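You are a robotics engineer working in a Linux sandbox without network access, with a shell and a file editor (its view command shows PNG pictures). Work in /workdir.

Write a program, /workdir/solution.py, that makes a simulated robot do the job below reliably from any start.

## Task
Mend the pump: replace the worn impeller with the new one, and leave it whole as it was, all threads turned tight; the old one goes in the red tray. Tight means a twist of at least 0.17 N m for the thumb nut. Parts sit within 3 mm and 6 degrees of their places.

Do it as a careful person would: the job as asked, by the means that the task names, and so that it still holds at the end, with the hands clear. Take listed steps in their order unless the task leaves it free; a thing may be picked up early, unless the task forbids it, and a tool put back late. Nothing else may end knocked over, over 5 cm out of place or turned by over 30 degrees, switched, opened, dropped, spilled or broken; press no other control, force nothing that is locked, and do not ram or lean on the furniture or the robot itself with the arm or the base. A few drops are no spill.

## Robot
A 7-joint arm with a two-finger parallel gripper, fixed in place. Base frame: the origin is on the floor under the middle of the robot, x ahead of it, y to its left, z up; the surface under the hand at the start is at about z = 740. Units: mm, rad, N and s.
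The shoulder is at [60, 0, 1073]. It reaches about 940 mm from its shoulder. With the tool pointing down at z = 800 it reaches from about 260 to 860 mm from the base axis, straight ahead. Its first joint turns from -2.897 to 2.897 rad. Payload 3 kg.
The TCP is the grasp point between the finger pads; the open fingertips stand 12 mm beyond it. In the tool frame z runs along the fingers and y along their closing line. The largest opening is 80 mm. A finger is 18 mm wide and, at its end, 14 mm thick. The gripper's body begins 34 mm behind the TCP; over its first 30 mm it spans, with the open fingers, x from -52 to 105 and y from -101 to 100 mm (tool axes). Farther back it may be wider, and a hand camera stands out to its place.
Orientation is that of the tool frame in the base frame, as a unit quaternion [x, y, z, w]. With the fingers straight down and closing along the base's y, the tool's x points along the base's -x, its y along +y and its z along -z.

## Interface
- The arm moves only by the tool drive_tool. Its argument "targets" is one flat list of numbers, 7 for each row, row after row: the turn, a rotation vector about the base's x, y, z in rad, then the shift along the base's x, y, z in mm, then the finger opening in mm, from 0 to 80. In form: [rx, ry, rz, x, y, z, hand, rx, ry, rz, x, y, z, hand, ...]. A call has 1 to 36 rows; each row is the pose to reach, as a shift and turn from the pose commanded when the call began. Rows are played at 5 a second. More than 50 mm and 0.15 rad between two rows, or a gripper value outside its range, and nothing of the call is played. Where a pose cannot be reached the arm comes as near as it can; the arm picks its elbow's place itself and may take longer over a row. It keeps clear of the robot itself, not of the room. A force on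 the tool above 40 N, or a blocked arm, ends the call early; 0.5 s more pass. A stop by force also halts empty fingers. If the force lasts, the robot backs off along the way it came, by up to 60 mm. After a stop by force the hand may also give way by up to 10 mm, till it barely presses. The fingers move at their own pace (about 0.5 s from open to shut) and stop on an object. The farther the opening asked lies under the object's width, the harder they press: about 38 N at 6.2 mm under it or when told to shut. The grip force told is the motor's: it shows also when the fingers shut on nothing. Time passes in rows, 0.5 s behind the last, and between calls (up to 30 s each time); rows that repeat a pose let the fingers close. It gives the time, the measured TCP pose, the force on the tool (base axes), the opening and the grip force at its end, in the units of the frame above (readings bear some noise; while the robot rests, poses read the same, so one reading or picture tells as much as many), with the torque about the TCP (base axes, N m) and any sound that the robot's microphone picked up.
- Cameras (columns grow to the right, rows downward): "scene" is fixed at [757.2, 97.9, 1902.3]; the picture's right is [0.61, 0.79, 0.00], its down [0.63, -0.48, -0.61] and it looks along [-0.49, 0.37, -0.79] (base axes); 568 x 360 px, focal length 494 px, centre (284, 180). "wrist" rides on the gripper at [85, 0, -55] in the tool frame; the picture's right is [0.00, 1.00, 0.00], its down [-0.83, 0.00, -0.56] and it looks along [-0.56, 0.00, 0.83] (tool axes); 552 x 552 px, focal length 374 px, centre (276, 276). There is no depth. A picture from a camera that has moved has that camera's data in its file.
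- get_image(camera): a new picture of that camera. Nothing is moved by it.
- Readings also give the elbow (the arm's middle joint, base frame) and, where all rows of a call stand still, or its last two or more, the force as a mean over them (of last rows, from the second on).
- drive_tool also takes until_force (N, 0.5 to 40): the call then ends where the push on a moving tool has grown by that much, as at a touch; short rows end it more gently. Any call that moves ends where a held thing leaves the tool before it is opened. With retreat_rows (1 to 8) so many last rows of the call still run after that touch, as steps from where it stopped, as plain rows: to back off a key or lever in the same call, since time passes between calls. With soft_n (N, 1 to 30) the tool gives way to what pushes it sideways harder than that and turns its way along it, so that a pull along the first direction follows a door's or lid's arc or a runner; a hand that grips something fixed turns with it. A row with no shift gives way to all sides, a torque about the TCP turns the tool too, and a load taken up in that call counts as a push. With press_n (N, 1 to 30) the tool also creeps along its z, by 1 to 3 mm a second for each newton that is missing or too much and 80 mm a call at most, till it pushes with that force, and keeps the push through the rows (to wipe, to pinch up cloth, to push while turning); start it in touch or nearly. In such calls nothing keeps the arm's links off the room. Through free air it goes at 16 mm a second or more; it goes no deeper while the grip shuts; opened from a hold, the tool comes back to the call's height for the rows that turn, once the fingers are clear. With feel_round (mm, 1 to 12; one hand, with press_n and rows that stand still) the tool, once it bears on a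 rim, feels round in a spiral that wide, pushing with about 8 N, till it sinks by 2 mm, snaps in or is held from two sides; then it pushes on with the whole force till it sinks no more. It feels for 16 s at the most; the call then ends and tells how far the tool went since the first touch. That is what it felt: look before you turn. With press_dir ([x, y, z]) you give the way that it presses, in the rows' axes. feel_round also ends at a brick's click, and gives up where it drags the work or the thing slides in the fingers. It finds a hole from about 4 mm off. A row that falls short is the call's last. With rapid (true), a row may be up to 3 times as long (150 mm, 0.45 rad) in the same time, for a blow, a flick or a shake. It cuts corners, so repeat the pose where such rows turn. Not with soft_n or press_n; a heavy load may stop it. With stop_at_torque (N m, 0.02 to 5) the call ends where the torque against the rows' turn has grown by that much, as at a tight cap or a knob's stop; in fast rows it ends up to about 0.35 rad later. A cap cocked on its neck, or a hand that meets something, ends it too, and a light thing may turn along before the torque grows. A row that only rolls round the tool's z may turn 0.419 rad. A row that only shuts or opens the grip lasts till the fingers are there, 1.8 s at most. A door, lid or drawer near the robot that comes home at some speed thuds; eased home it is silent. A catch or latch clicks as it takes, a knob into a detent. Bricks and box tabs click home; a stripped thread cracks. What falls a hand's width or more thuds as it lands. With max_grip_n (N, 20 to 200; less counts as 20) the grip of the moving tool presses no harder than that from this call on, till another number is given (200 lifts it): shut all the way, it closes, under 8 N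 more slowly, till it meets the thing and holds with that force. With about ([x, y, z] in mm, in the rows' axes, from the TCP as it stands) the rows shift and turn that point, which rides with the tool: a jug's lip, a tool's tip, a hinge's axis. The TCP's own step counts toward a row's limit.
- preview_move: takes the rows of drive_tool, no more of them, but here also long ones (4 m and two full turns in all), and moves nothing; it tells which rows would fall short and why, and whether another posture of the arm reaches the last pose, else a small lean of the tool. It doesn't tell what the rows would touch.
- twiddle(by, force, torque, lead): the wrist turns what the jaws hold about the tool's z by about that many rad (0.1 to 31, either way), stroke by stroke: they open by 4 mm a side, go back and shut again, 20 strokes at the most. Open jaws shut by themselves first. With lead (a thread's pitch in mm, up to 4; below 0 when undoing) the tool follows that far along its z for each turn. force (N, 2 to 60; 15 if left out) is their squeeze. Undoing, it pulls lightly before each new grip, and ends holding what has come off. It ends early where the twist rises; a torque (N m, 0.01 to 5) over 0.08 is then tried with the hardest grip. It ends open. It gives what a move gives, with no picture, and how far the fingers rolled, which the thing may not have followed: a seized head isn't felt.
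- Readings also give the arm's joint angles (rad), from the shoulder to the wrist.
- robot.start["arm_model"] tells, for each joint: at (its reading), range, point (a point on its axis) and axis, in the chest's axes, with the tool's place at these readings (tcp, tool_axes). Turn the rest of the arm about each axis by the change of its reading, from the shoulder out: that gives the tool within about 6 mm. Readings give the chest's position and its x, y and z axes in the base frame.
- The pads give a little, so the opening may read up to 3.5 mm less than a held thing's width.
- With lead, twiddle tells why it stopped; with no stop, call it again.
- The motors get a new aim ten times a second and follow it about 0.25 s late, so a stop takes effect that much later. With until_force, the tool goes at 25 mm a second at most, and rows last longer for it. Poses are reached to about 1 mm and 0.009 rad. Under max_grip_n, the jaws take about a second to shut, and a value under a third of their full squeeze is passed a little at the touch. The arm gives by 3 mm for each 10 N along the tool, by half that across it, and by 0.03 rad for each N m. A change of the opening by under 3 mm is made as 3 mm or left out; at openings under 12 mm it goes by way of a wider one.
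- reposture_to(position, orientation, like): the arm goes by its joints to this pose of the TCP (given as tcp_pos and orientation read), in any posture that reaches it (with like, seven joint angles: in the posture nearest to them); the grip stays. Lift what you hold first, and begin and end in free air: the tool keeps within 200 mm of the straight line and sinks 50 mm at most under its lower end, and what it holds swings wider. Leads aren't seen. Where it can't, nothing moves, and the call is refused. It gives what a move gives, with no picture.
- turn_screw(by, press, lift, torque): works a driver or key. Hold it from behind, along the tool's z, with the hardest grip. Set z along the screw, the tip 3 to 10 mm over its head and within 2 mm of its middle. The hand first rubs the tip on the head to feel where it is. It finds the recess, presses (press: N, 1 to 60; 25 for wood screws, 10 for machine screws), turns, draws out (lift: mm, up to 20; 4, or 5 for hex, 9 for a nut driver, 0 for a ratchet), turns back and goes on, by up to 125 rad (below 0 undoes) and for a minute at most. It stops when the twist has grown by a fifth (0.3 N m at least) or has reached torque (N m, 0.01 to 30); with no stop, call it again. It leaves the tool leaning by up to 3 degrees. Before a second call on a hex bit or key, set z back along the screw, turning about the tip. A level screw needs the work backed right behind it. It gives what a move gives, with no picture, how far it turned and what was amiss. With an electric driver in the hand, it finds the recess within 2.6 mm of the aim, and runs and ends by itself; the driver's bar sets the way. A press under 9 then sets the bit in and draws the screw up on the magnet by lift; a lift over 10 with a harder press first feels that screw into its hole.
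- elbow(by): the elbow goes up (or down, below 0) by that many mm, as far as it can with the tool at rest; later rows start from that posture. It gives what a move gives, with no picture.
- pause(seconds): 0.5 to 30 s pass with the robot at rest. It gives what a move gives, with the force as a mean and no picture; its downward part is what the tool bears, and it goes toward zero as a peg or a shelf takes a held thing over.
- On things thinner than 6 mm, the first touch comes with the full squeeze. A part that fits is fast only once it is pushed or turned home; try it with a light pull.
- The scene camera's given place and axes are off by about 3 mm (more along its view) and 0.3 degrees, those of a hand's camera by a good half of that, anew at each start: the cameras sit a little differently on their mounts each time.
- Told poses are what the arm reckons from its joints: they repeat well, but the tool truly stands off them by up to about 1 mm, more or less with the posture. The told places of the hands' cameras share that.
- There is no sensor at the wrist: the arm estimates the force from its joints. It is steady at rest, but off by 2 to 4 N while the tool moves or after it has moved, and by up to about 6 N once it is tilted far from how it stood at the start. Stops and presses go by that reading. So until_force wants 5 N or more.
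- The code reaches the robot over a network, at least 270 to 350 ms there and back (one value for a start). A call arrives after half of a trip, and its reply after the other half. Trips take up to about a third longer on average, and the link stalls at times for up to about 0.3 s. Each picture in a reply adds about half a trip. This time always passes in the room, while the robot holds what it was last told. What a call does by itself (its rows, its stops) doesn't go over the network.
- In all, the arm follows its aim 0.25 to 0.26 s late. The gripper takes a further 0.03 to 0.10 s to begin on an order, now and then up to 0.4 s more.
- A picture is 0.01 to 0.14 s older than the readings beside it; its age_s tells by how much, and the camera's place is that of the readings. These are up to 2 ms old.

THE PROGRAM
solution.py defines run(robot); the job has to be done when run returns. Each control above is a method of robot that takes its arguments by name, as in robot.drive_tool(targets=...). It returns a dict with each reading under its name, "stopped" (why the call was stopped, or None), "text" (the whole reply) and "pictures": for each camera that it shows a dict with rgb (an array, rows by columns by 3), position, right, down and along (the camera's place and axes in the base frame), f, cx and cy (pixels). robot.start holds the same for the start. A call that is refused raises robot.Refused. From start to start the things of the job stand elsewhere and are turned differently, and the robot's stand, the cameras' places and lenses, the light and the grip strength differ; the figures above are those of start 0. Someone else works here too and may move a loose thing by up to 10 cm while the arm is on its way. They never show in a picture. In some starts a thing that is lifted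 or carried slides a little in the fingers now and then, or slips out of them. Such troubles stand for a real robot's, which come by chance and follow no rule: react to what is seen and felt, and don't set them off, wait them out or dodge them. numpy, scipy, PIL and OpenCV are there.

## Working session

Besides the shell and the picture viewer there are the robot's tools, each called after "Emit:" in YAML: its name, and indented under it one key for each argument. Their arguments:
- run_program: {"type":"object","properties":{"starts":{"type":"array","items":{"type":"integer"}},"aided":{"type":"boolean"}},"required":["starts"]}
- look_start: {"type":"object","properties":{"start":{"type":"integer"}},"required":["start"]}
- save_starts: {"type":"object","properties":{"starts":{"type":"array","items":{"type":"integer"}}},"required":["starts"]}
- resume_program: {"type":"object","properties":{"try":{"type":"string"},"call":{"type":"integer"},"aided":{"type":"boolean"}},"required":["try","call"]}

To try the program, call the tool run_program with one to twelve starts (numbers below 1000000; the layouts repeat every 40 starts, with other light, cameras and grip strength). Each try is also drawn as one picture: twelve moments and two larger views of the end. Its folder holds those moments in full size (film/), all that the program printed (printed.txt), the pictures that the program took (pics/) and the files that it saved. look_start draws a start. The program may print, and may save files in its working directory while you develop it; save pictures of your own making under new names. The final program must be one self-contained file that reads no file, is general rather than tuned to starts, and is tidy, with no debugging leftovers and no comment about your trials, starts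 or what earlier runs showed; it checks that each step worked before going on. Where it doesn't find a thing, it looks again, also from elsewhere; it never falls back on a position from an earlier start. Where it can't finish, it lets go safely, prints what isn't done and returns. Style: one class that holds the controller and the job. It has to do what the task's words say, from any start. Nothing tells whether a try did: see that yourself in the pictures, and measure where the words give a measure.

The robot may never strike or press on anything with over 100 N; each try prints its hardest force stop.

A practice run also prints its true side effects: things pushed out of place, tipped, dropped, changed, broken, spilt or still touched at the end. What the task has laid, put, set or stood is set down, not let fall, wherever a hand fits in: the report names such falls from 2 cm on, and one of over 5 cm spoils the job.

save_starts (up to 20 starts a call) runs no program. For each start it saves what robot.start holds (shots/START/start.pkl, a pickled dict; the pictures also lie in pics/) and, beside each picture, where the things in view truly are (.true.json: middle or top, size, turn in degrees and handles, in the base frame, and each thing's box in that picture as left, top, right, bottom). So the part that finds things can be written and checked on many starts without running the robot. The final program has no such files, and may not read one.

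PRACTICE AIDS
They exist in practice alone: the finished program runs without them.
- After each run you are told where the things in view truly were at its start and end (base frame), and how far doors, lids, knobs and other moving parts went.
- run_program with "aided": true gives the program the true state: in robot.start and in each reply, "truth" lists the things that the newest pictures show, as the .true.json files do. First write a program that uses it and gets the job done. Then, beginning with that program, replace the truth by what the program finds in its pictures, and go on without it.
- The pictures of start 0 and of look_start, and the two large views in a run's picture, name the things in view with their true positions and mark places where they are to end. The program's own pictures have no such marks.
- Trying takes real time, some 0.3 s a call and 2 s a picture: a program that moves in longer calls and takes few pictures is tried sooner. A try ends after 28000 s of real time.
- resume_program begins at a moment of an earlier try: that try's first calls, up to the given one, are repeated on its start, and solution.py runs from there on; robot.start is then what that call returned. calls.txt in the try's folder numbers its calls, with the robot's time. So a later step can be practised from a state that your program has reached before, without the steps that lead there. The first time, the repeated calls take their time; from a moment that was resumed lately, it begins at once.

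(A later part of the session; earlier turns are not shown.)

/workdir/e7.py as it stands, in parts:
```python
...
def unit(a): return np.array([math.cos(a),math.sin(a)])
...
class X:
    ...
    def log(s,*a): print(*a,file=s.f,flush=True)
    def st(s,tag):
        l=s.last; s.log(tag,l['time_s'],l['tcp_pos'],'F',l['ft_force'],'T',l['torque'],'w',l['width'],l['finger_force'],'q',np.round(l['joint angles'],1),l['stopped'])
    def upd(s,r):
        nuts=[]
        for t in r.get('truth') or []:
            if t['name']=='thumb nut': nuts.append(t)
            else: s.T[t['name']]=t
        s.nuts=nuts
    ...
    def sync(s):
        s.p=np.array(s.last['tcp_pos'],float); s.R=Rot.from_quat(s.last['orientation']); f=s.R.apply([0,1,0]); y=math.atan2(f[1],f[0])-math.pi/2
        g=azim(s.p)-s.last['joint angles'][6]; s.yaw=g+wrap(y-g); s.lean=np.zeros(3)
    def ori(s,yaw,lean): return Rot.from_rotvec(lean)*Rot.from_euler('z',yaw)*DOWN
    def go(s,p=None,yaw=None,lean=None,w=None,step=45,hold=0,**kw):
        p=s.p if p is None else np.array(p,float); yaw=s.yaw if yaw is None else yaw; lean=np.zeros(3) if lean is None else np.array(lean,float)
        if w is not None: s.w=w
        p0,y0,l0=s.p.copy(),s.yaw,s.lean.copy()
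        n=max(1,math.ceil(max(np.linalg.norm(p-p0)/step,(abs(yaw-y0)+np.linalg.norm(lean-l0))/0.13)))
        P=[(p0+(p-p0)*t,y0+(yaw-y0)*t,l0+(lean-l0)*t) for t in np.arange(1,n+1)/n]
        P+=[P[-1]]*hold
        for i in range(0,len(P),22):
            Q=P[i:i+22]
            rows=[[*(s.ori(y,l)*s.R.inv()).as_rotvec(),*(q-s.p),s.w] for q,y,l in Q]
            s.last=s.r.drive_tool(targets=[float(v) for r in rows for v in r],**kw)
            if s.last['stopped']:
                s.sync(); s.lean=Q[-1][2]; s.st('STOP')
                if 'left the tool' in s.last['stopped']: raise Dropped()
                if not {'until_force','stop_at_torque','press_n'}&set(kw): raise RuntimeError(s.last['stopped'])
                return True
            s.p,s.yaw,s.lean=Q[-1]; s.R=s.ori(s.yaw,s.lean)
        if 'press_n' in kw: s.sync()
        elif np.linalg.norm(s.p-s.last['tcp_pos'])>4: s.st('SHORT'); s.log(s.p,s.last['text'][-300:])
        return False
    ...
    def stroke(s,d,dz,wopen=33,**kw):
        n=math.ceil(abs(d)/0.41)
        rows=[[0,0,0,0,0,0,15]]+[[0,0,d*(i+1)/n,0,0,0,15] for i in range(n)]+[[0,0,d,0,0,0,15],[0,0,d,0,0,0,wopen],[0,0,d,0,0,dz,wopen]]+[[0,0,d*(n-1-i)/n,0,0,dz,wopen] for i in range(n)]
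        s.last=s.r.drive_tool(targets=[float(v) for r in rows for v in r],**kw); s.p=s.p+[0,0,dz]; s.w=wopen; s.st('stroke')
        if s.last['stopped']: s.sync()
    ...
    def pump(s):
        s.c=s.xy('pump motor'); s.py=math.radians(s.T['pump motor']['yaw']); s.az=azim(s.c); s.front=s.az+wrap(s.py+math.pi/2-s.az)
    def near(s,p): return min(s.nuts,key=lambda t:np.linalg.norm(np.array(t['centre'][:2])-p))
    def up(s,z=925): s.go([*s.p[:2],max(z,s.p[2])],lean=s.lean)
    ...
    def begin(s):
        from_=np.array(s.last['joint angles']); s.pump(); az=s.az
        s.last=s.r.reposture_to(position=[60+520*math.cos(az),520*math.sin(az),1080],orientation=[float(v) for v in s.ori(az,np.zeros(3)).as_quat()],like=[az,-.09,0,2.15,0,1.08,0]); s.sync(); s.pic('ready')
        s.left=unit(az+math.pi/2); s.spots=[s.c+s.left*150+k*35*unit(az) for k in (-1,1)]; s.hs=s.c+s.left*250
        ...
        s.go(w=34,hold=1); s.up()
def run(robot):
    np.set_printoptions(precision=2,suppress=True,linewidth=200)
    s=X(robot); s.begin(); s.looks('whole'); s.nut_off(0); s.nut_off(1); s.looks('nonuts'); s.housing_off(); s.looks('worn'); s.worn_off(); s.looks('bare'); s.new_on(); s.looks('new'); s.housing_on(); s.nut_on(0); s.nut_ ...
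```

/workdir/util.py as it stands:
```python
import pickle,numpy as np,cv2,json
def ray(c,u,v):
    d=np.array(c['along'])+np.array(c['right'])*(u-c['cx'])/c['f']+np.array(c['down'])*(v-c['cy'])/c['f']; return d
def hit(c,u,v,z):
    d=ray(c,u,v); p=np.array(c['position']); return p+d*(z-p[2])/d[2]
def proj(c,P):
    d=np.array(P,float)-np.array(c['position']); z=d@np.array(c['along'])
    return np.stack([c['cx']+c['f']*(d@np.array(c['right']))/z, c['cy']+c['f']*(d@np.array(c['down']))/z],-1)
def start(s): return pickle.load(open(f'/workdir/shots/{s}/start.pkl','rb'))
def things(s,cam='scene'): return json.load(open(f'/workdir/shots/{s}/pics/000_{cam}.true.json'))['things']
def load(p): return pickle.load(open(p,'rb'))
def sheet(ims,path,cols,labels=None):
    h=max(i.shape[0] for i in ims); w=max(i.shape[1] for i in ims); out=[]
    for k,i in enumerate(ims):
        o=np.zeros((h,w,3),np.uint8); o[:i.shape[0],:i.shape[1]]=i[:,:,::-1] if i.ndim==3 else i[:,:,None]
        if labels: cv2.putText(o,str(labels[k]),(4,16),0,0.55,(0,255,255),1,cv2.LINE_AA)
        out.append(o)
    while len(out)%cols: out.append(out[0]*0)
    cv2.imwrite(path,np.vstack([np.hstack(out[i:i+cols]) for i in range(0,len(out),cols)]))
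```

```bash
cd /workdir; f(){ sed -e 's/ q \[.*\]//' -e "s/'thumb nut'/N/g" -e "s/'pump motor'/M/g" -e 's/\.0\([],]\)/\1/g' | cut -c1-${1:-170}; }; echo 31; grep -v '^[a-z_ ]*:' runs/020_start31/log.txt | f | sed -n '1,5p;11,22p'; echo 24;  sed -n '/h2_on/,$p' runs/020_start24/log.txt | grep -v '^[a-z_ ]*: [[0-9]' | f | tail -n +2
```

```text
31
SHORT 14.4 [509.7, 551.8, 948.5] F [-0.5, 1.5, 1] T [-0.11, -0.04, 0.1] w 80.0 0.1 None
[512.51 561.99 950.36] w: [264.9, 250.9, 1116.1]
out of reach, approached as far as the arm can: row 11 (row 11: the arm is stretched; short by 6.0 mm and 0.122 rad)
joints allow a turn about the tool's z of: [2.269, -3.491]
SHORT 19.0 [536.9, 515.7, 903.3] F [-0.3, 1.6, 0.6] T [-0.39, -0.03, 0.08] w 33.6 0.1 None
at nut 20.4 [537.1, 516.2, 875.4] F [-6, -5, 21.3] T [-0.02, -0.02, 0.17] w 32.5 0.1 None
stroke 26.9 [534.4, 518.4, 864.3] F [-4.3, 4.9, 1.1] T [-0.2, 0.12, 0.21] w 33.1 0.5 None
stroke 33.5 [533.3, 519.1, 864.3] F [-8.1, 3.2, 0.4] T [0.07, 0.1, 0.23] w 33.0 0.0 None
stroke 40.1 [537.7, 515.5, 865.1] F [-1.1, 0.8, 0.4] T [-0.19, 0.18, 0.26] w 33.4 0.0 None
stroke 46.9 [537, 515.7, 864.9] F [-2.2, 0.6, 2] T [0.04, 0.22, 0.18] w 33.1 0.0 None
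stroke 53.6 [536.9, 516, 865.3] F [-1.4, -0.1, 0.7] T [-0.06, -0.09, 0.11] w 32.7 0.0 None
stroke 60.2 [538.1, 515.4, 865.3] F [-1.2, -0.3, 0.8] T [-0.12, 0.06, 0.24] w 32.5 0.1 None
stroke 66.7 [537.8, 515.4, 865.7] F [-0.1, -0.3, 0.1] T [-0.14, 0.06, -0.01] w 33.2 0.0 None
stroke 73.5 [537.1, 515.7, 866.3] F [-0.5, -1.5, 0.8] T [-0.01, -0.04, 0.17] w 33.2 0.1 None
stroke 80.1 [537, 515.4, 866.5] F [0, -0.4, -1.6] T [-0.05, 0.22, 0.16] w 33.1 0.0 None
stroke 86.6 [537.5, 515.5, 866.3] F [-2, 0.9, -0.2] T [-0.45, -0.22, -0.07] w 32.9 0.1 None
SHORT 88.0 [537.2, 515.7, 865.9] F [-2.2, 1.8, -0.8] T [-0.43, -0.21, -0.04] w 9.9 0.1 None
24
   TRUTH n2_over [(N, [-57, 651, 756], 22, 0), (N, [-60, 581, 756], 18, 0)]
nut 389.2 [-60.1, 580.7, 762.3] F [1.1, 1.3, -0.1] T [-0.34, 0.04, 0.33] w 24.0 25.8 None
   TRUTH n2_held [(M, [91, 608, 806], 28, 0), (N, [-57, 651, 756], 22, 0), (N, [133, 630, 893], -92, 0)]
STOP 404.3 [133.4, 630.8, 868.2] F [1.4, 1.3, 1.1] T [-0.26, 0.29, 0.21] w 24.0 25.4 stopped in row 8: the force on the tool changed by as much as was asked; the commande
on stud 404.3 [133.4, 630.8, 868.2] F [1.4, 1.3, 1.1] T [-0.26, 0.29, 0.21] w 24.0 25.4 stopped in row 8: the force on the tool changed by as much as was asked; the comma
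   TRUTH n2_on [(N, [-57, 651, 756], 22, 0), (N, [134, 631, 862], -93, 0)]
tw 470.1 [133.7, 631, 865.1] F [1.7, 1.3, 0.5] T [-0.37, 0.2, 0.16] w 37.9 0.1 None
, -0.264, 1.873, 0.202, 0.757, 2.063]
   TRUTH n2_tw [(M, [92, 608, 806], 28, 0), (N, [-57, 651, 756], 22, 0), (N, [134, 631, 859], 153, 0)]
tw 532.8 [134.3, 630, 863.3] F [1, 0.8, 0.6] T [-0.33, 0.12, 0.1] w 37.8 0.0 None
8, -0.246, 1.88, 0.197, 0.745, 2.072]
   TRUTH n2_tw [(M, [92, 607, 806], 28, 0), (N, [-57, 651, 756], 22, 0), (N, [134, 630, 856], -27, 0)]
tw 571.3 [134.3, 630.3, 862.9] F [1.1, 1.5, 0.5] T [-0.55, 0.18, 0.11] w 37.8 0.1 the twist at the wrist rose to the torque asked for
301.2]
stopped: the twist at the wrist rose to the torque asked for
   TRUTH n2_tw [(M, [92, 607, 806], 28, 0), (N, [-57, 651, 756], 22, 0), (N, [134, 630, 856], 147, 0)]
   TRUTH n2_over [(N, [-57, 651, 756], 22, 0), (N, [134, 630, 856], 147, 0)]
nut 583.9 [-57.4, 650.9, 762.6] F [1.7, 0.7, 0.6] T [-0.31, 0.23, 0] w 24.2 26.1 None
   TRUTH n2_held [(M, [92, 607, 806], 28, 0), (N, [49, 584, 893], -88, 0), (N, [134, 630, 856], 147, 0)]
STOP 599.1 [49.7, 584.6, 868.7] F [2.6, 1.5, -1.1] T [-0.35, 0.25, 0.15] w 24.2 26.0 stopped in row 8: the force on the tool changed by as much as was asked; the commande
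on stud 599.1 [49.7, 584.6, 868.7] F [2.6, 1.5, -1.1] T [-0.35, 0.25, 0.15] w 24.2 26.0 stopped in row 8: the force on the tool changed by as much as was asked; the comma
   TRUTH n2_on [(N, [50, 584, 862], -89, 0), (N, [134, 630, 856], 147, 0)]
stroke 605.8 [49.5, 584.4, 868.4] F [0.6, -0.3, 1.9] T [-0.28, 0, 0.09] w 33.3 0.0 None
   TRUTH n2_st [(N, [50, 584, 861], 20, 0), (N, [134, 630, 856], 147, 0)]
stroke 613.3 [49.8, 584.3, 868] F [1.2, 1.4, -0.7] T [-0.34, 0.34, 0.16] w 32.8 0.0 None
   TRUTH n2_st [(N, [50, 584, 861], 129, 0), (N, [134, 630, 856], 147, 0)]
stroke 620.8 [50.5, 584.4, 866.9] F [1.9, 0.6, 0.3] T [-0.25, 0.31, 0.22] w 33.4 0.0 None
   TRUTH n2_st [(N, [50, 584, 860], -124, 0), (N, [134, 630, 856], 147, 0)]
stroke 628.3 [49.2, 584.2, 865.9] F [0.3, 1.1, -0.4] T [-0.35, 0.05, 0.11] w 32.8 0.1 None
   TRUTH n2_st [(N, [50, 584, 859], -18, 0), (N, [134, 629, 856], 148, 0)]
stroke 635.5 [49.6, 584.4, 865.9] F [2.4, -0.4, 0.6] T [-0.05, 0.31, 0.1] w 32.8 0.1 None
   TRUTH n2_st [(N, [50, 584, 858], 99, 0), (N, [134, 629, 856], 148, 0)]
stroke 642.6 [49.3, 584.6, 865.5] F [1.5, 1.7, -1.1] T [-0.39, 0.28, 0.08] w 33.3 0.0 None
   TRUTH n2_st [(N, [50, 584, 858], -149, 0), (N, [134, 629, 856], 148, 0)]
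stroke 649.8 [49.7, 584.2, 864.9] F [1.7, -0.1, -0.3] T [-0.15, 0.26, 0.12] w 33.3 0.0 None
   TRUTH n2_st [(N, [50, 584, 857], -38, 0), (N, [134, 629, 856], 147, 0)]
tw 710.5 [49.6, 584.1, 863.8] F [1.9, 1.2, 1] T [-0.42, 0.21, 0.11] w 37.1 0.0 None
 0.501, 2.084, -0.351, 0.674, 0.374]
   TRUTH n2_tw [(M, [92, 607, 806], 28, 0), (N, [50, 584, 856], 91, 0), (N, [134, 629, 856], 148, 0)]
```

```bash
cd /workdir; f(){ sed -e 's/ q \[.*\]//' -e "s/'thumb nut'/N/g" -e "s/'pump motor'/M/g" -e 's/\.0\([],]\)/\1/g' -e 's/stopped in row.*//' | cut -c1-${1:-150}; }; for s in 8 5 27; do echo == $s; cat runs/020_start$s/printed.txt; grep -c SHORT runs/020_start$s/log.txt; sed -n '/h2_on/,$p' runs/020_start$s/log.txt | grep -E '^(tw|on stud|nut |   TRUTH n2_(on|tw|held)|SHORT)' | f; done
```

```text
== 8
2
nut 380.3 [-77.8, 593.7, 762.8] F [-1.5, 0.1, 0.4] T [-0.19, -0.04, -0.32] w 10.2 0.0 None
   TRUTH n2_held [(M, [73, 626, 806], -6, 0), (N, [-76, 664, 756], -10, 0), (N, [-12, 536, 756], -2, 0)]
on stud 395.9 [120.4, 620.4, 862.5] F [0.2, 1.3, 0.4] T [-0.16, 0.13, 0.18] w 10.2 0.0 None
   TRUTH n2_on [(N, [-76, 664, 756], -10, 0), (N, [-12, 536, 756], -2, 0)]
tw 457.3 [120.5, 620, 861] F [0.1, -1.3, -0.7] T [-0.13, 0.17, -0.33] w 12.4 0.0 None
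   TRUTH n2_tw [(M, [74, 625, 806], -6, 0), (N, [-76, 664, 756], -10, 0), (N, [-12, 536, 756], -2, 0)]
tw 524.6 [122.2, 618.1, 861.2] F [-1.1, 1.4, -0.4] T [-0.23, 0.19, -0.14] w 12.4 0.1 None
   TRUTH n2_tw [(M, [75, 624, 806], -7, 0), (N, [-76, 664, 756], -10, 0), (N, [-12, 536, 756], -2, 0)]
tw 588.9 [122.4, 617.5, 861.6] F [-0.8, 0, -0.1] T [-0.11, 0.02, -0.1] w 12.4 0.0 None
   TRUTH n2_tw [(M, [75, 623, 806], -7, 0), (N, [-76, 664, 756], -10, 0), (N, [-12, 536, 756], -2, 0)]
nut 599.7 [-75.7, 663.7, 762.3] F [0.1, -0.1, 0] T [-0.3, 0.25, -0.12] w 24.1 26.4 None
   TRUTH n2_held [(M, [75, 623, 806], -7, 0), (N, [26, 632, 892], -120, 0), (N, [-12, 536, 756], -2, 0)]
on stud 615.5 [26.7, 628.7, 868.6] F [0.2, 0.5, 0.3] T [0.02, 0.05, -0.12] w 23.8 25.3 
   TRUTH n2_on [(N, [28, 629, 862], -123, 0), (N, [-12, 536, 756], -2, 0)]
tw 712.9 [26.9, 628.1, 863.3] F [0.1, 0.8, -0.7] T [-0.1, 0.15, -0.2] w 38.7 0.0 the twist at the wrist rose to the torque asked for
   TRUTH n2_tw [(M, [75, 622, 806], -7, 0), (N, [27, 628, 856], 92, 0), (N, [-12, 536, 756], -2, 0)]
== 5
2
nut 378.5 [551.7, 243.3, 762.5] F [-1.5, 1.6, 1] T [-0.1, -0.06, -0.05] w 24.2 33.2 None
   TRUTH n2_held [(M, [613, 102, 806], -110, 0), (N, [620, 256, 756], -116, 0), (N, [596, 57, 894], 127, 0)]
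on stud 393.7 [596.6, 57, 868.4] F [-0.1, 1.8, 0.3] T [-0.07, 0.19, -0.09] w 23.7 32.7 
   TRUTH n2_on [(N, [620, 256, 756], -116, 0), (N, [596, 57, 862], 127, 0)]
tw 456.4 [595.1, 56.7, 865.9] F [0.1, 1.7, 1.8] T [0.06, 0.07, -0.18] w 37.8 0.1 None
   TRUTH n2_tw [(M, [612, 102, 806], -110, 0), (N, [620, 256, 756], -116, 0), (N, [595, 57, 859], 7, 0)]
tw 516.7 [594.8, 56.6, 862.8] F [0.3, 0.1, 0] T [-0.04, 0.14, 0] w 37.9 0.0 None
   TRUTH n2_tw [(M, [612, 102, 806], -111, 0), (N, [620, 256, 756], -116, 0), (N, [595, 57, 856], -174, 0)]
tw 551.0 [594.7, 56.8, 862.3] F [-0.8, 0.1, 1.2] T [-0.01, 0.05, -0.07] w 37.8 0.0 the twist at the wrist rose to the torque asked for
   TRUTH n2_tw [(M, [612, 102, 806], -111, 0), (N, [620, 256, 756], -116, 0), (N, [595, 57, 855], -116, 0)]
nut 562.1 [620, 256.3, 763] F [-1, 1.2, 1] T [-0.18, -0.07, 0.01] w 23.8 33.0 None
   TRUTH n2_held [(M, [612, 102, 806], -111, 0), (N, [629, 147, 893], 133, 1), (N, [595, 57, 855], -116, 0)]
on stud 577.0 [629.1, 146.5, 869] F [0.2, 0.6, -0.2] T [0.15, 0.11, 0.15] w 23.8 32.5 
   TRUTH n2_on [(N, [629, 147, 862], 133, 0), (N, [595, 57, 855], -116, 0)]
tw 663.5 [630.9, 148.1, 865.2] F [0.1, -1.2, -0.8] T [0.21, 0, -0.24] w 37.8 0.0 the twist at the wrist rose to the torque asked for
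   TRUTH n2_tw [(M, [612, 103, 806], -113, 0), (N, [631, 148, 859], 112, 0), (N, [594, 59, 855], -116, 0)]
== 27
57
SHORT 370.9 [492.9, 507.8, 923.5] F [-0.2, 0.3, -0.6] T [-0.2, -0.11, 0] w 40.3 0.1 None
SHORT 373.9 [358.6, 581.3, 899.2] F [0.6, 0.5, 0.5] T [0.01, -0.06, -0.02] w 40.3 0.1 None
SHORT 377.4 [357.3, 576, 762] F [-1.6, 1.6, 2.5] T [-0.26, -0.21, 0.01] w 40.4 0.6 None
SHORT 379.3 [356.6, 575.7, 762.2] F [-2, 1.1, 1.4] T [-0.31, -0.22, 0.01] w 23.8 27.8 None
nut 379.3 [356.6, 575.7, 762.2] F [-2, 1.1, 1.4] T [-0.31, -0.22, 0.01] w 23.8 27.8 None
SHORT 380.9 [356.4, 575.5, 898.9] F [-1.2, 0.6, -1.3] T [-0.12, -0.05, 0.01] w 23.8 28.4 None
   TRUTH n2_held [(M, [494, 512, 806], -52, 0), (N, [405, 638, 756], -54, 0), (N, [523, 472, 893], -161, 0)]
on stud 393.7 [522.3, 470.6, 875.9] F [-0.1, 1.6, 1.2] T [-0.33, 0.02, 0.07] w 23.8 27.6 
   TRUTH n2_on [(N, [405, 638, 756], -54, 0), (N, [523, 472, 870], -161, 0)]
tw 417.1 [523, 470.6, 874.4] F [-1.4, -0.3, -1.2] T [-0.1, -0.14, -0.09] w 5.3 21.3 the grip shut on nothing
   TRUTH n2_tw [(M, [493, 511, 806], -53, 0), (N, [405, 638, 756], -54, 0), (N, [69, -1994, 13], -17, 90)]
nut 430.1 [404.6, 638.4, 762.5] F [-1.4, 0.2, 0.9] T [-0.06, -0.15, 0.03] w 23.8 27.4 None
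   TRUTH n2_held [(M, [493, 511, 806], -53, 0), (N, [464, 550, 893], -164, 0), (N, [69, -1994, 13], -17, 90)]
on stud 445.0 [464.2, 549.5, 868.7] F [-1.8, 0.9, 1.6] T [-0.24, -0.2, -0.01] w 23.8 27.4 
   TRUTH n2_on [(N, [463, 549, 862], -164, 0), (N, [69, -1994, 13], -17, 90)]
tw 543.2 [463.7, 549.6, 864] F [-0.8, -1, 0.3] T [-0.06, -0.08, 0] w 38.6 0.0 the twist at the wrist rose to the torque asked for
   TRUTH n2_tw [(M, [492, 511, 806], -53, 0), (N, [463, 549, 855], 0, 0), (N, [69, -1994, 13], -17, 90)]
```

```bash
cd /workdir; f(){ sed -e "s/'thumb nut'/N/g" -e "s/'pump motor'/M/g" -e 's/\.0\([],]\)/\1/g' -e 's/stopped in row.*//' | cut -c1-${1:-150}; }; tail -27 runs/020_start5/log.txt | f; python - <<'EOF'
from util import *
import glob
F=sorted(glob.glob('runs/020_start5/my_*'))
print([f.split('my_')[1][:-4] for f in F])
pick=lambda n,i=0:load([f for f in F if f.endswith('_'+n+'.pkl')][i])['rgb'][::-1,::-1]
sheet([pick('h_held'),pick('w_over'),pick('w_held'),pick('n_held'),pick('h2_held'),pick('n2_tw',-1)],'tmp/a.png',3)
EOF
```

```text
nut 562.1 [620, 256.3, 763] F [-1, 1.2, 1] T [-0.18, -0.07, 0.01] w 23.8 33.0 q [ 0.6  0.7 -0.2  1.9  0.2  0.5  1.7] None
   TRUTH n2_held [(M, [612, 102, 806], -111, 0), (N, [629, 147, 893], 133, 1), (N, [595, 57, 855], -116, 0)]
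STOP 577.0 [629.1, 146.5, 869] F [0.2, 0.6, -0.2] T [0.15, 0.11, 0.15] w 23.8 32.5 q [-0.1  0.4  0.4  2.1 -0.2  0.7 -2.6] 
on stud 577.0 [629.1, 146.5, 869] F [0.2, 0.6, -0.2] T [0.15, 0.11, 0.15] w 23.8 32.5 q [-0.1  0.4  0.4  2.1 -0.2  0.7 -2.6] 
   TRUTH n2_on [(N, [629, 147, 862], 133, 0), (N, [595, 57, 855], -116, 0)]
stroke 583.8 [629.6, 146.9, 867.9] F [-0.2, 1.2, 1.4] T [-0.03, 0.04, -0.13] w 33.1 0.1 q [-0.1  0.4  0.4  2.1 -0.3  0.7 -2.6] None
   TRUTH n2_st [(N, [629, 147, 861], -119, 0), (N, [595, 57, 855], -116, 0)]
stroke 591.0 [628.9, 146.3, 867.4] F [0.2, 0, 1.8] T [0.24, 0.19, -0.19] w 33.0 0.0 q [-0.1  0.4  0.4  2.1 -0.3  0.7 -2.6] None
   TRUTH n2_st [(N, [629, 147, 861], -8, 0), (N, [595, 57, 855], -116, 0)]
stroke 598.3 [628.9, 146.7, 867] F [1.1, -0.2, 0.4] T [0.06, 0.13, -0.08] w 33.3 0.1 q [-0.1  0.4  0.4  2.1 -0.3  0.7 -2.6] None
   TRUTH n2_st [(N, [629, 147, 860], 100, 0), (N, [595, 57, 855], -116, 0)]
stroke 605.7 [628.9, 146.3, 866.3] F [-0.5, 0.6, 0.8] T [0.1, -0.02, -0.13] w 33.0 0.1 q [-0.1  0.4  0.4  2.1 -0.3  0.7 -2.6] None
   TRUTH n2_st [(N, [629, 147, 859], -125, 0), (N, [595, 57, 855], -115, 0)]
stroke 613.0 [629.9, 146.1, 865.6] F [0.7, -0.3, 0.4] T [0.19, 0.06, -0.12] w 33.1 0.1 q [-0.1  0.4  0.4  2.1 -0.3  0.7 -2.5] None
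   TRUTH n2_st [(N, [629, 147, 859], 173, 0), (N, [595, 57, 855], -115, 0)]
stroke 620.1 [628.9, 146.8, 865.8] F [0.9, -0.7, 1.7] T [0.06, 0.03, -0.1] w 32.5 0.0 q [-0.1  0.4  0.4  2.1 -0.3  0.7 -2.6] None
   TRUTH n2_st [(N, [630, 147, 859], 151, 0), (N, [594, 58, 855], -116, 0)]
stroke 627.4 [629.6, 146.6, 864.7] F [0.3, 1.8, 1.1] T [-0.04, 0.14, -0.15] w 32.6 0.1 q [-0.1  0.4  0.4  2.1 -0.3  0.7 -2.6] None
   TRUTH n2_st [(N, [630, 147, 859], 133, 0), (N, [594, 58, 855], -116, 0)]
tw 663.5 [630.9, 148.1, 865.2] F [0.1, -1.2, -0.8] T [0.21, 0, -0.24] w 37.8 0.0 q [ 0.2  0.4  0.1  2.1 -0.1  0.6 -0.9] the twist at the wrist rose to
328]
chest position: [-0.1, 0.2, 1073]
chest axes: [[1, 0, 0], [0, 1, 0], [0, 0, 1]]
fingers rolled: 5.829
strokes: 5
stopped: the twist at the wrist rose to the torque asked for
   TRUTH n2_tw [(M, [612, 103, 806], -113, 0), (N, [631, 148, 859], 112, 0), (N, [594, 59, 855], -116, 0)]
['001_ready', '002_whole', '003_whole', '004_whole', '005_whole', '006_nut_free', '007_nut_held', '008_nut_low', '009_nut_laid', '010_nut_free', '011_nut_held', '012_nut_low', '013_nut_laid', '014_nonuts', '015_nonuts', '016_nonuts', '017_nonuts', '018_h_over', '019_h_grip', '020_h_held', '021_housing_low', '022_housing_laid', '023_worn', '024_worn', '025_worn', '026_worn', '027_w_over', '028_w_grip', '029_w_held', '030_worn_low', '031_worn_laid', '032_bare', '033_bare', '034_bare', '035_bare', '036_n_over', '037_n_grip', '038_n_held', '039_n_low', '040_n_home', '041_n_on', '042_new', '043_new', '044_new', '045_new', '046_h2_over', '047_h2_held', '048_h2_low', '049_h2_on', '050_n2_over', '051_n2_held', '052_n2_low', '053_n2_on', '054_n2_tw', '055_n2_tw', '056_n2_tw', '057_n2_over', '058_n2_held', '059_n2_low', '060_n2_on', '061_n2_st', '062_n2_st', '063_n2_st', '064_n2_st',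 '065_n2_st', '066_n2_st', '067_n2_st', '068_n2_tw', '069_done', '070_done', '071_done', '072_done']
```

View /workdir/tmp/a.png

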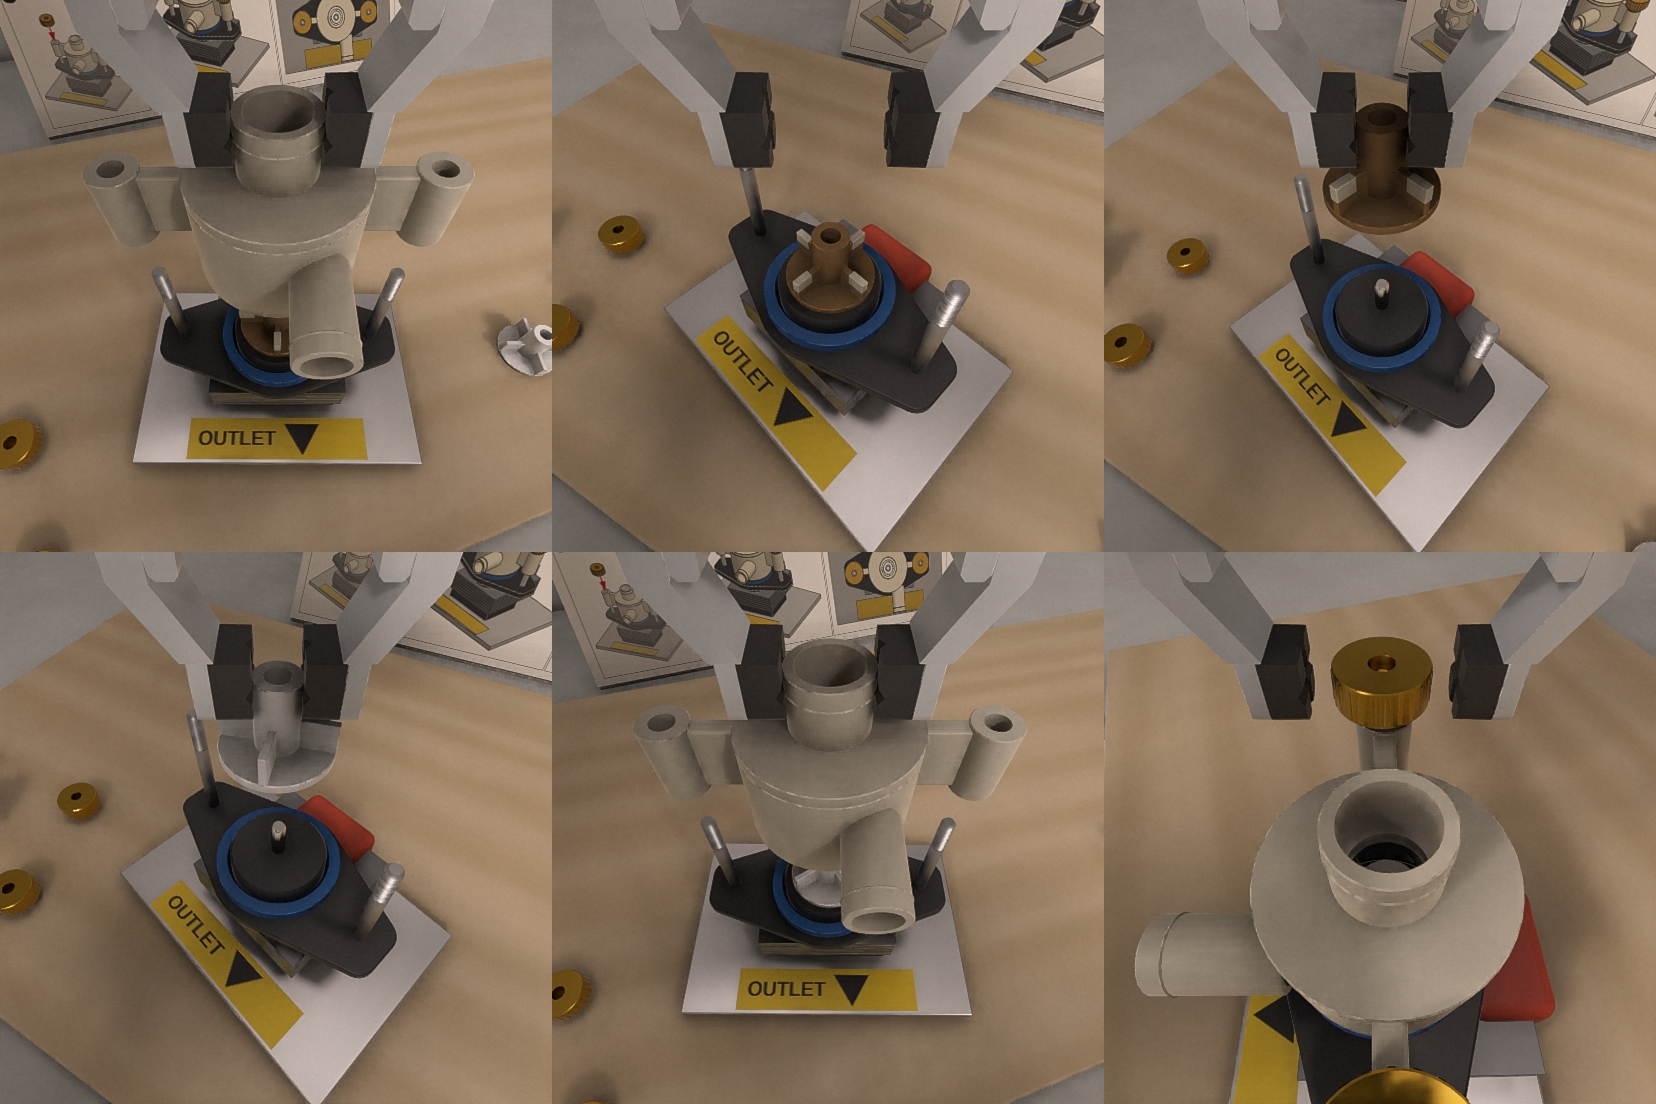

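```bash
cd /workdir; grep -E '^(up|housing )' runs/020_start31/log.txt | cut -c1-90 | head -7; python - <<'EOF'
s=open('e7.py').read()
s=s[:s.index('def run(robot)')]
s=s.replace("""        if 'press_n' in kw: s.sync()
        elif np.linalg.norm(s.p-s.last['tcp_pos'])>4: s.st('SHORT'); s.log(s.p,s.last['text'][-300:])""","""            if 'out of reach' in s.last['text']: s.st('SHORT'); s.sync(); s.lean=Q[-1][2]; return False
        if 'press_n' in kw: s.sync()""")
open('base7.py','w').write(s)
open('e8.py','w').write('''
def run(robot):
    np.set_printoptions(precision=2,suppress=True,linewidth=200)
    s=X(robot); s.begin()
    def tr(tag):
        r=robot.get_image(camera='wrist'); s.upd(r); n=s.near(s.p[:2]); l=s.last
        s.log(tag,'t',l['time_s'],'yaw %.1f'%math.degrees(s.yaw),'Tz',l['torque'][2],'F',l['ft_force'],'gf',l['finger_force'],'nut',n['centre'][2],n['yaw'],'pump',s.T['pump motor']['yaw'],'h',s.T['pump housing']['centre'][2],s.T['pump housing']['tilt'],(l['stopped'] or '')[:60],[ (k,l[k]) for k in l if 'sound' in k or 'heard' in k])
    def creep(d,T,rate=0.05):
        n=min(36,math.ceil(abs(d)/rate)); y=s.yaw
        s.last=robot.drive_tool(targets=[float(v) for i in range(n) for v in [0,0,d*(i+1)/n,0,0,0,s.w]],**({'stop_at_torque':T} if T else {}))
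        if s.last['stopped']: s.sync()
        else: s.yaw+=d; s.R=s.ori(s.yaw,s.lean)
        tr('creep %.2f T=%s rate %.2f moved %.3f'%(d,T,rate,s.yaw-y))
    P=[s.c+k*48*unit(s.py) for k in (1,-1)]
    s.go([*P[0],905],s.az+1.5,w=34)
    for T in (0.05,0.1,0.15,0.2):
        for rate in (0.03,0.1):
            creep(-1,T,rate); s.go(yaw=s.az+1.5)
    s.go([*P[0],865],step=15); s.go(w=10,hold=1,max_grip_n=60); tr('grip')
    for T in (0.1,0.15,0.2,0.25,0.3): creep(-0.6,T,0.03); s.go(w=33,hold=1); tr(' open'); s.go(w=10,hold=1); tr(' shut')
    s.go(w=33,hold=1); s.go([*P[0],865],s.az-1.5)
    for k in range(1): s.stroke(4.4,0); tr('undone')
    s.go([*P[0],900]); s.go([*P[1],900]); s.go([*P[1],865],step=15); s.go(w=10,hold=1); tr('grip B')
    for k in range(6): creep(0.1,None)
    creep(2.4,None,0.3); tr('B loose')
    for k in range(10): creep(-0.3,None,0.1)
    s.go(w=33,hold=1); s.go([*P[1],900]); s.go([*P[0],900],s.az+2.9); s.go([*P[0],865],step=15); s.go(w=10,hold=1); tr('grip A')
    creep(-3,None,0.3)
    for k in range(8): creep(-0.2,None,0.1)
    s.go(w=33,hold=1); s.go(yaw=s.az+2); s.go(w=10,hold=1)
    for k in range(8): creep(-0.2,None,0.1)
    s.go(w=33,hold=1); s.up()
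''')
EOF
cat base7.py e8.py > solution.py
```

```text
housing 204.8 [595.9, 523.3, 864.1] F [0.1, -1.1, -0.6] T [-0.06, 0.04, 0.04] w 22.8 32.8 
up 206.8 [595.6, 523.2, 864.4] F [-0.9, -1.2, -4.8] T [-0.07, 0.18, 0.04] w 22.8 33.3 q [ 
up 208.2 [595.1, 523.2, 865.2] F [-0.4, -1.0, -11.4] T [0.0, 0.39, -0.01] w 22.8 33.4 q [ 
up 209.9 [595.6, 523.3, 868.8] F [-1.4, -0.6, -15.5] T [-0.24, 0.07, -0.1] w 22.8 32.7 q [
up 211.7 [595.5, 523.7, 883.3] F [-1.6, 0.5, -15.4] T [-0.28, 0.17, 0.04] w 22.8 33.2 q [ 
up 213.9 [595.6, 523.4, 903.8] F [-1.2, -0.4, -15.5] T [-0.14, 0.08, -0.13] w 22.8 32.8 q 
up 216.6 [596.0, 523.0, 928.5] F [-0.4, 0.2, -16.9] T [-0.2, 0.29, -0.15] w 22.8 32.8 q [ 
```

Emit:
run_program:
  starts: [5,24]
  aided: true

```text
start 5: the program ran to its end; ended at 203 s after 151 calls; force stops 0; side effects: none; picture: runs/021_start5/film.png
truly, at the start (base frame, mm): pump motor middle [613.0, 102.0, 806.0], turned -110.0 degrees; pump seal middle [613.0, 102.0, 808.0], turned -110.0 degrees; new impeller middle [571.0, -59.0, 761.0], turned 159.0 degrees; pump housing middle [601.0, 106.0, 839.0], turned -110.0 degrees; thumb nut middle [629.0, 147.0, 856.0], turned -110.0 degrees; thumb nut middle [596.0, 57.0, 856.0], turned -110.0 degrees; red tray top [553.0, -169.0, 753.0], turned 179.0 degrees; tray middle [553.0, -169.0, 760.0], turned -91.0 degrees; drain pump board middle [697.0, 19.0, 744.0], turned -92.0 degrees
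truly, at the end (base frame, mm): pump motor middle [613.0, 102.0, 806.0], turned -110.0 degrees; pump seal middle [613.0, 102.0, 808.0], turned -110.0 degrees; new impeller middle [571.0, -59.0, 761.0], turned 159.0 degrees; pump housing middle [602.0, 106.0, 839.0], turned -110.0 degrees; thumb nut middle [630.0, 147.0, 856.0], turned -112.0 degrees; thumb nut middle [596.0, 57.0, 856.0], turned -126.0 degrees; red tray top [553.0, -169.0, 753.0], turned 179.0 degrees; drain pump board middle [697.0, 20.0, 744.0], turned -92.0 degrees; tray middle [553.0, -169.0, 760.0], turned -91.0 degrees; drain pump leaflet middle [1027.0, 30.0, 873.0], turned -90.0 degrees

start 24: the program ran to its end; ended at 231 s after 151 calls; force stops 0; side effects: none; picture: runs/021_start24/film.png
truly, at the start (base frame, mm): pump motor middle [91.0, 608.0, 806.0], turned 28.0 degrees; pump seal middle [91.0, 608.0, 808.0], turned 28.0 degrees; new impeller middle [258.0, 583.0, 761.0], turned -139.0 degrees; pump housing middle [97.0, 597.0, 839.0], turned 28.0 degrees; thumb nut middle [49.0, 585.0, 856.0], turned 28.0 degrees; thumb nut middle [134.0, 630.0, 856.0], turned 28.0 degrees; red tray top [393.0, 624.0, 753.0], turned -92.0 degrees; drain pump board middle [126.0, 695.0, 744.0], turned -2.0 degrees
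truly, at the end (base frame, mm): pump motor middle [91.0, 608.0, 806.0], turned 27.0 degrees; pump seal middle [91.0, 608.0, 808.0], turned 27.0 degrees; new impeller middle [258.0, 583.0, 761.0], turned -139.0 degrees; pump housing middle [97.0, 597.0, 839.0], turned 27.0 degrees; thumb nut middle [49.0, 586.0, 856.0], turned 27.0 degrees; thumb nut middle [134.0, 630.0, 856.0], turned 7.0 degrees; red tray top [393.0, 624.0, 753.0], turned -92.0 degrees; drain pump board middle [126.0, 695.0, 744.0], turned -2.0 degrees; tray middle [393.0, 624.0, 760.0], turned -2.0 degrees; drain pump leaflet middle [171.0, 1031.0, 873.0], turned 0.0 degrees
```

```bash
cd /workdir; f(){ sed -e 's/F \[[^]]*\] //' -e 's/stopped in row/row/' -e 's/the torque.*/TQ/' -e 's/ \[\]//' -e 's/ t [0-9.]*//' -e 's/\.0 / /g'| cut -c1-120; }; cat runs/021_start5/log.txt | f; echo; cat runs/021_start24/log.txt | f | sed -n '1,8p;10p;13p;16p;19p;22p;27,70p' | cut -d' ' -f2,3,6-16
```

```text
creep -1.00 T=0.05 rate 0.03 moved -0.021 yaw 95.2 Tz -0.05 gf 0 nut 856 -110 pump -110 h 839 0 row 2: TQ
creep -1.00 T=0.05 rate 0.10 moved -0.493 yaw 68.1 Tz 0.03 gf 0.1 nut 856 -110 pump -110 h 839 0 row 7: TQ
creep -1.00 T=0.1 rate 0.03 moved -1.000 yaw 39.1 Tz -0.13 gf 0 nut 856 -110 pump -110 h 839 0 
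creep -1.00 T=0.1 rate 0.10 moved -1.000 yaw 39.1 Tz -0.02 gf 0.2 nut 856 -110 pump -110 h 839 0 
creep -1.00 T=0.15 rate 0.03 moved -0.106 yaw 90.3 Tz -0.06 gf 0 nut 856 -110 pump -110 h 839 0 row 5: TQ
creep -1.00 T=0.15 rate 0.10 moved -0.129 yaw 89 Tz -0.05 gf 0.1 nut 856 -110 pump -110 h 839 0 row 3: TQ
creep -1.00 T=0.2 rate 0.03 moved -0.262 yaw 81.4 Tz 0.04 gf 0 nut 856 -110 pump -110 h 839 0 row 10: TQ
creep -1.00 T=0.2 rate 0.10 moved -1.000 yaw 39.1 Tz -0.24 gf 0 nut 856 -110 pump -110 h 839 0 
grip yaw 96.4 Tz -0.11 gf 32.7 nut 856 -110 pump -110 h 839 0 
creep -0.60 T=0.1 rate 0.03 moved -0.007 yaw 96 Tz -0.23 gf 33 nut 856 -110 pump -110 h 839 0 row 2: TQ
 open yaw 96 Tz -0.14 gf 0.1 nut 856 -110 pump -110 h 839 0 
 shut yaw 96 Tz -0.16 gf 33 nut 856 -110 pump -110 h 839 0 
creep -0.60 T=0.15 rate 0.03 moved -0.016 yaw 95.1 Tz -0.08 gf 33.1 nut 856 -109 pump -110 h 839 0 row 3: TQ
 open yaw 95.1 Tz -0.01 gf 0.2 nut 856 -109 pump -110 h 839 0 
 shut yaw 95.1 Tz -0.01 gf 33 nut 856 -109 pump -110 h 839 0 
creep -0.60 T=0.2 rate 0.03 moved -0.078 yaw 90.6 Tz 0.07 gf 32.5 nut 856 -109 pump -110 h 839 0 row 4: TQ
 open yaw 90.6 Tz 0.13 gf 0 nut 856 -109 pump -110 h 839 0 
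 shut yaw 90.6 Tz 0.02 gf 33 nut 856 -109 pump -110 h 839 0 
creep -0.60 T=0.25 rate 0.03 moved -0.100 yaw 84.9 Tz -0.04 gf 33.1 nut 856 -111 pump -110 h 839 0 row 5: TQ
 open yaw 84.9 Tz 0.09 gf 0.2 nut 856 -111 pump -110 h 839 0 
 shut yaw 84.9 Tz 0.03 gf 32.3 nut 856 -111 pump -110 h 839 0 
creep -0.60 T=0.3 rate 0.03 moved -0.321 yaw 66.5 Tz 0 gf 33.6 nut 856 -127 pump -110 h 839 0 row 13: TQ
 open yaw 66.5 Tz -0.03 gf 0 nut 856 -127 pump -110 h 839 0 
 shut yaw 66.5 Tz -0.09 gf 32.7 nut 856 -127 pump -110 h 839 0 
stroke 99 [596.9, 56.4, 865.3] T [-0.05, 0.19, -0.11] w 32.8 0 q [ 0.5  0.3 -0.4  2.3  0.2  0.6  1.3] None
undone yaw -75.5 Tz -0.11 gf 0 nut 857 126 pump -110 h 839 0 
grip B yaw -75.5 Tz -0.06 gf 33.5 nut 856 -111 pump -110 h 839 0 
creep 0.10 T=None rate 0.05 moved 0.100 yaw -69.8 Tz -0.1 gf 32.8 nut 856 -105 pump -110 h 839 0 
creep 0.10 T=None rate 0.05 moved 0.100 yaw -64 Tz -0.04 gf 32.9 nut 856 -99 pump -110 h 839 0 
creep 0.10 T=None rate 0.05 moved 0.100 yaw -58.3 Tz -0.17 gf 32.9 nut 856 -93 pump -110 h 839 0 
creep 0.10 T=None rate 0.05 moved 0.100 yaw -52.6 Tz 0.05 gf 33.5 nut 856 -88 pump -110 h 839 0 
creep 0.10 T=None rate 0.05 moved 0.100 yaw -46.8 Tz -0.11 gf 33.1 nut 856 -82 pump -110 h 839 0 
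creep 0.10 T=None rate 0.05 moved 0.100 yaw -41.1 Tz 0.06 gf 32.6 nut 856 -76 pump -110 h 839 0 
creep 2.40 T=None rate 0.30 moved 2.400 yaw 96.4 Tz -0.08 gf 33.1 nut 856 61 pump -110 h 839 0 
B loose yaw 96.4 Tz -0.08 gf 33.1 nut 856 61 pump -110 h 839 0 
creep -0.30 T=None rate 0.10 moved -0.300 yaw 79.2 Tz 0.11 gf 32.9 nut 856 44 pump -110 h 839 0 
creep -0.30 T=None rate 0.10 moved -0.300 yaw 62 Tz 0.18 gf 33 nut 856 26 pump -110 h 839 0 
creep -0.30 T=None rate 0.10 moved -0.300 yaw 44.8 Tz -0.07 gf 32.6 nut 856 10 pump -110 h 839 0 
creep -0.30 T=None rate 0.10 moved -0.300 yaw 27.6 Tz -0.06 gf 33 nut 856 -8 pump -110 h 839 0 
creep -0.30 T=None rate 0.10 moved -0.300 yaw 10.5 Tz 0.03 gf 32.5 nut 856 -25 pump -110 h 839 0 
creep -0.30 T=None rate 0.10 moved -0.300 yaw -6.7 Tz -0.03 gf 32.5 nut 856 -43 pump -110 h 839 0 
creep -0.30 T=None rate 0.10 moved -0.300 yaw -23.9 Tz -0.2 gf 32.9 nut 856 -60 pump -110 h 839 0 
creep -0.30 T=None rate 0.10 moved -0.300 yaw -41.1 Tz -0.1 gf 32.5 nut 856 -77 pump -110 h 839 0 
creep -0.30 T=None rate 0.10 moved -0.300 yaw -58.3 Tz -0.11 gf 32.8 nut 856 -95 pump -110 h 839 0 
creep -0.30 T=None rate 0.10 moved -0.300 yaw -75.5 Tz 0.07 gf 33.5 nut 856 -112 pump -110 h 839 0 
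grip A yaw 176.6 Tz -0.05 gf 33.2 nut 857 126 pump -110 h 839 0 
creep -3.00 T=None rate 0.30 moved -3.000 yaw 4.7 Tz -0.1 gf 33.1 nut 856 -46 pump -110 h 839 0 
creep -0.20 T=None rate 0.10 moved -0.200 yaw -6.7 Tz 0.01 gf 32.8 nut 856 -57 pump -110 h 839 0 
creep -0.20 T=None rate 0.10 moved -0.200 yaw -18.2 Tz -0.02 gf 32.9 nut 856 -68 pump -110 h 839 0 
creep -0.20 T=None rate 0.10 moved -0.200 yaw -29.7 Tz -0.05 gf 33 nut 856 -80 pump -110 h 839 0 
creep -0.20 T=None rate 0.10 moved -0.200 yaw -41.1 Tz 0.01 gf 33.2 nut 856 -89 pump -110 h 839 0 
creep -0.20 T=None rate 0.10 moved -0.200 yaw -52.6 Tz 0.05 gf 33 nut 856 -99 pump -110 h 839 0 
creep -0.20 T=None rate 0.10 moved -0.200 yaw -64 Tz 0.15 gf 33.1 nut 856 -109 pump -110 h 839 0 
creep -0.20 T=None rate 0.10 moved -0.200 yaw -75.5 Tz 0.29 gf 33.1 nut 856 -118 pump -110 h 839 0 
creep -0.20 T=None rate 0.10 moved -0.200 yaw -87 Tz 0.17 gf 32.9 nut 856 -124 pump -110 h 839 0 
creep -0.20 T=None rate 0.10 moved -0.200 yaw 113.6 Tz 0.02 gf 32.4 nut 856 -124 pump -110 h 839 0 
creep -0.20 T=None rate 0.10 moved -0.200 yaw 102.1 Tz 0.06 gf 33.2 nut 856 -124 pump -110 h 839 0 
creep -0.20 T=None rate 0.10 moved -0.200 yaw 90.7 Tz 0.11 gf 33 nut 856 -125 pump -110 h 839 0 
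creep -0.20 T=None rate 0.10 moved -0.200 yaw 79.2 Tz 0.11 gf 32.4 nut 856 -125 pump -110 h 839 0 
creep -0.20 T=None rate 0.10 moved -0.200 yaw 67.7 Tz -0.02 gf 32.7 nut 856 -125 pump -110 h 839 0 
creep -0.20 T=None rate 0.10 moved -0.200 yaw 56.3 Tz 0.11 gf 33.5 nut 856 -126 pump -110 h 839 0 
creep -0.20 T=None rate 0.10 moved -0.200 yaw 44.8 Tz 0.05 gf 33.6 nut 856 -126 pump -110 h 839 0 
creep -0.20 T=None rate 0.10 moved -0.200 yaw 33.4 Tz 0.12 gf 32.7 nut 856 -126 pump -110 h 839 0 

-1.00 T=0.05 moved -1.000 yaw 115.7 Tz 0.08 gf 0 nut 856 28
-1.00 T=0.05 moved -0.708 yaw 132.5 Tz 0.23 gf 0.2 nut 856 28
-1.00 T=0.1 moved -1.000 yaw 115.7 Tz 0.08 gf 0 nut 856 28
-1.00 T=0.1 moved -0.852 yaw 124.2 Tz 0.13 gf 0.2 nut 856 28
-1.00 T=0.15 moved -1.000 yaw 115.7 Tz 0.04 gf 0.2 nut 856 28
-1.00 T=0.15 moved -0.338 yaw 153.7 Tz 0.2 gf 0.1 nut 856 28
-1.00 T=0.2 moved -1.000 yaw 115.7 Tz -0.03 gf 0.1 nut 856 28
-1.00 T=0.2 moved -1.000 yaw 115.7 Tz 0.06 gf 0 nut 856 28
-0.60 T=0.1 moved -0.010 yaw 172.4 Tz -0.02 gf 43.8 nut 856 29
-0.60 T=0.15 moved -0.090 yaw 167.3 Tz 0.1 gf 43.9 nut 856 30
-0.60 T=0.2 moved -0.139 yaw 159.3 Tz 0.04 gf 43.9 nut 856 24
-0.60 T=0.25 moved -0.185 yaw 148.7 Tz 0.22 gf 44.4 nut 856 15
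-0.60 T=0.3 moved -0.010 yaw 148.1 Tz 0.05 gf 43.8 nut 856 14
B yaw 0.06 gf 44.2 nut 856 28 pump 28 h 839 0
0.10 T=None moved 0.100 yaw 6.9 Tz 0.18 gf 43.7 nut 856 34
0.10 T=None moved 0.100 yaw 12.6 Tz 0.08 gf 44.1 nut 856 39
0.10 T=None moved 0.100 yaw 18.3 Tz 0.15 gf 44.2 nut 856 45
0.10 T=None moved 0.100 yaw 24.1 Tz 0.12 gf 44.5 nut 856 51
0.10 T=None moved 0.100 yaw 29.8 Tz 0.09 gf 43.7 nut 856 56
0.10 T=None moved 0.100 yaw 35.5 Tz 0.1 gf 44.4 nut 856 62
2.40 T=None moved 2.400 yaw 173 Tz 0.05 gf 44 nut 856 -160
loose yaw 0.05 gf 44 nut 856 -160 pump 28 h 839 0
-0.30 T=None moved -0.300 yaw 155.8 Tz 0.14 gf 43.7 nut 856 -177
-0.30 T=None moved -0.300 yaw 138.6 Tz 0.19 gf 43.5 nut 856 166
-0.30 T=None moved -0.300 yaw 121.5 Tz 0.1 gf 44.3 nut 856 148
-0.30 T=None moved -0.300 yaw 104.3 Tz 0.06 gf 44.2 nut 856 131
-0.30 T=None moved -0.300 yaw 87.1 Tz 0.16 gf 43.1 nut 856 114
-0.30 T=None moved -0.300 yaw 69.9 Tz 0 gf 43.8 nut 856 97
-0.30 T=None moved -0.300 yaw 52.7 Tz 0.12 gf 44 nut 856 80
-0.30 T=None moved -0.300 yaw 35.5 Tz 0.12 gf 44.5 nut 856 62
-0.30 T=None moved -0.300 yaw 18.3 Tz 0.13 gf 44.2 nut 856 45
-0.30 T=None moved -0.300 yaw 1.1 Tz 0.01 gf 43.9 nut 856 27
A yaw 0.2 gf 44.2 nut 857 -93 pump 28 h 839 0
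-3.00 T=None moved -3.000 yaw 81.4 Tz 0.14 gf 43.8 nut 856 95
-0.20 T=None moved -0.200 yaw 69.9 Tz 0.12 gf 44.1 nut 856 84
-0.20 T=None moved -0.200 yaw 58.4 Tz 0.13 gf 44 nut 856 72
-0.20 T=None moved -0.200 yaw 47 Tz 0.17 gf 43.1 nut 856 61
-0.20 T=None moved -0.200 yaw 35.5 Tz 0.29 gf 44 nut 856 49
-0.20 T=None moved -0.200 yaw 24.1 Tz 0.24 gf 43.5 nut 856 38
-0.20 T=None moved -0.200 yaw 12.6 Tz 0.12 gf 44 nut 856 28
-0.20 T=None moved -0.200 yaw 1.1 Tz 0.53 gf 43.8 nut 856 19
-0.20 T=None moved -0.200 yaw -10.3 Tz 0.49 gf 43.8 nut 856 11
-0.20 T=None moved -0.200 yaw 190.2 Tz 0.5 gf 44 nut 856 8
-0.20 T=None moved -0.200 yaw 178.8 Tz 0.05 gf 44.7 nut 856 8
-0.20 T=None moved -0.200 yaw 167.3 Tz 0.54 gf 44.1 nut 856 8
-0.20 T=None moved -0.200 yaw 155.8 Tz 0.18 gf 44.3 nut 856 7
-0.20 T=None moved -0.200 yaw 144.4 Tz 0.08 gf 44.2 nut 856 7
-0.20 T=None moved -0.200 yaw 132.9 Tz 0.46 gf 44.2 nut 856 7
-0.20 T=None moved -0.200 yaw 121.5 Tz 0.26 gf 44.1 nut 856 7
-0.20 T=None moved -0.200 yaw 110 Tz 0.43 gf 44.1 nut 856 7
```

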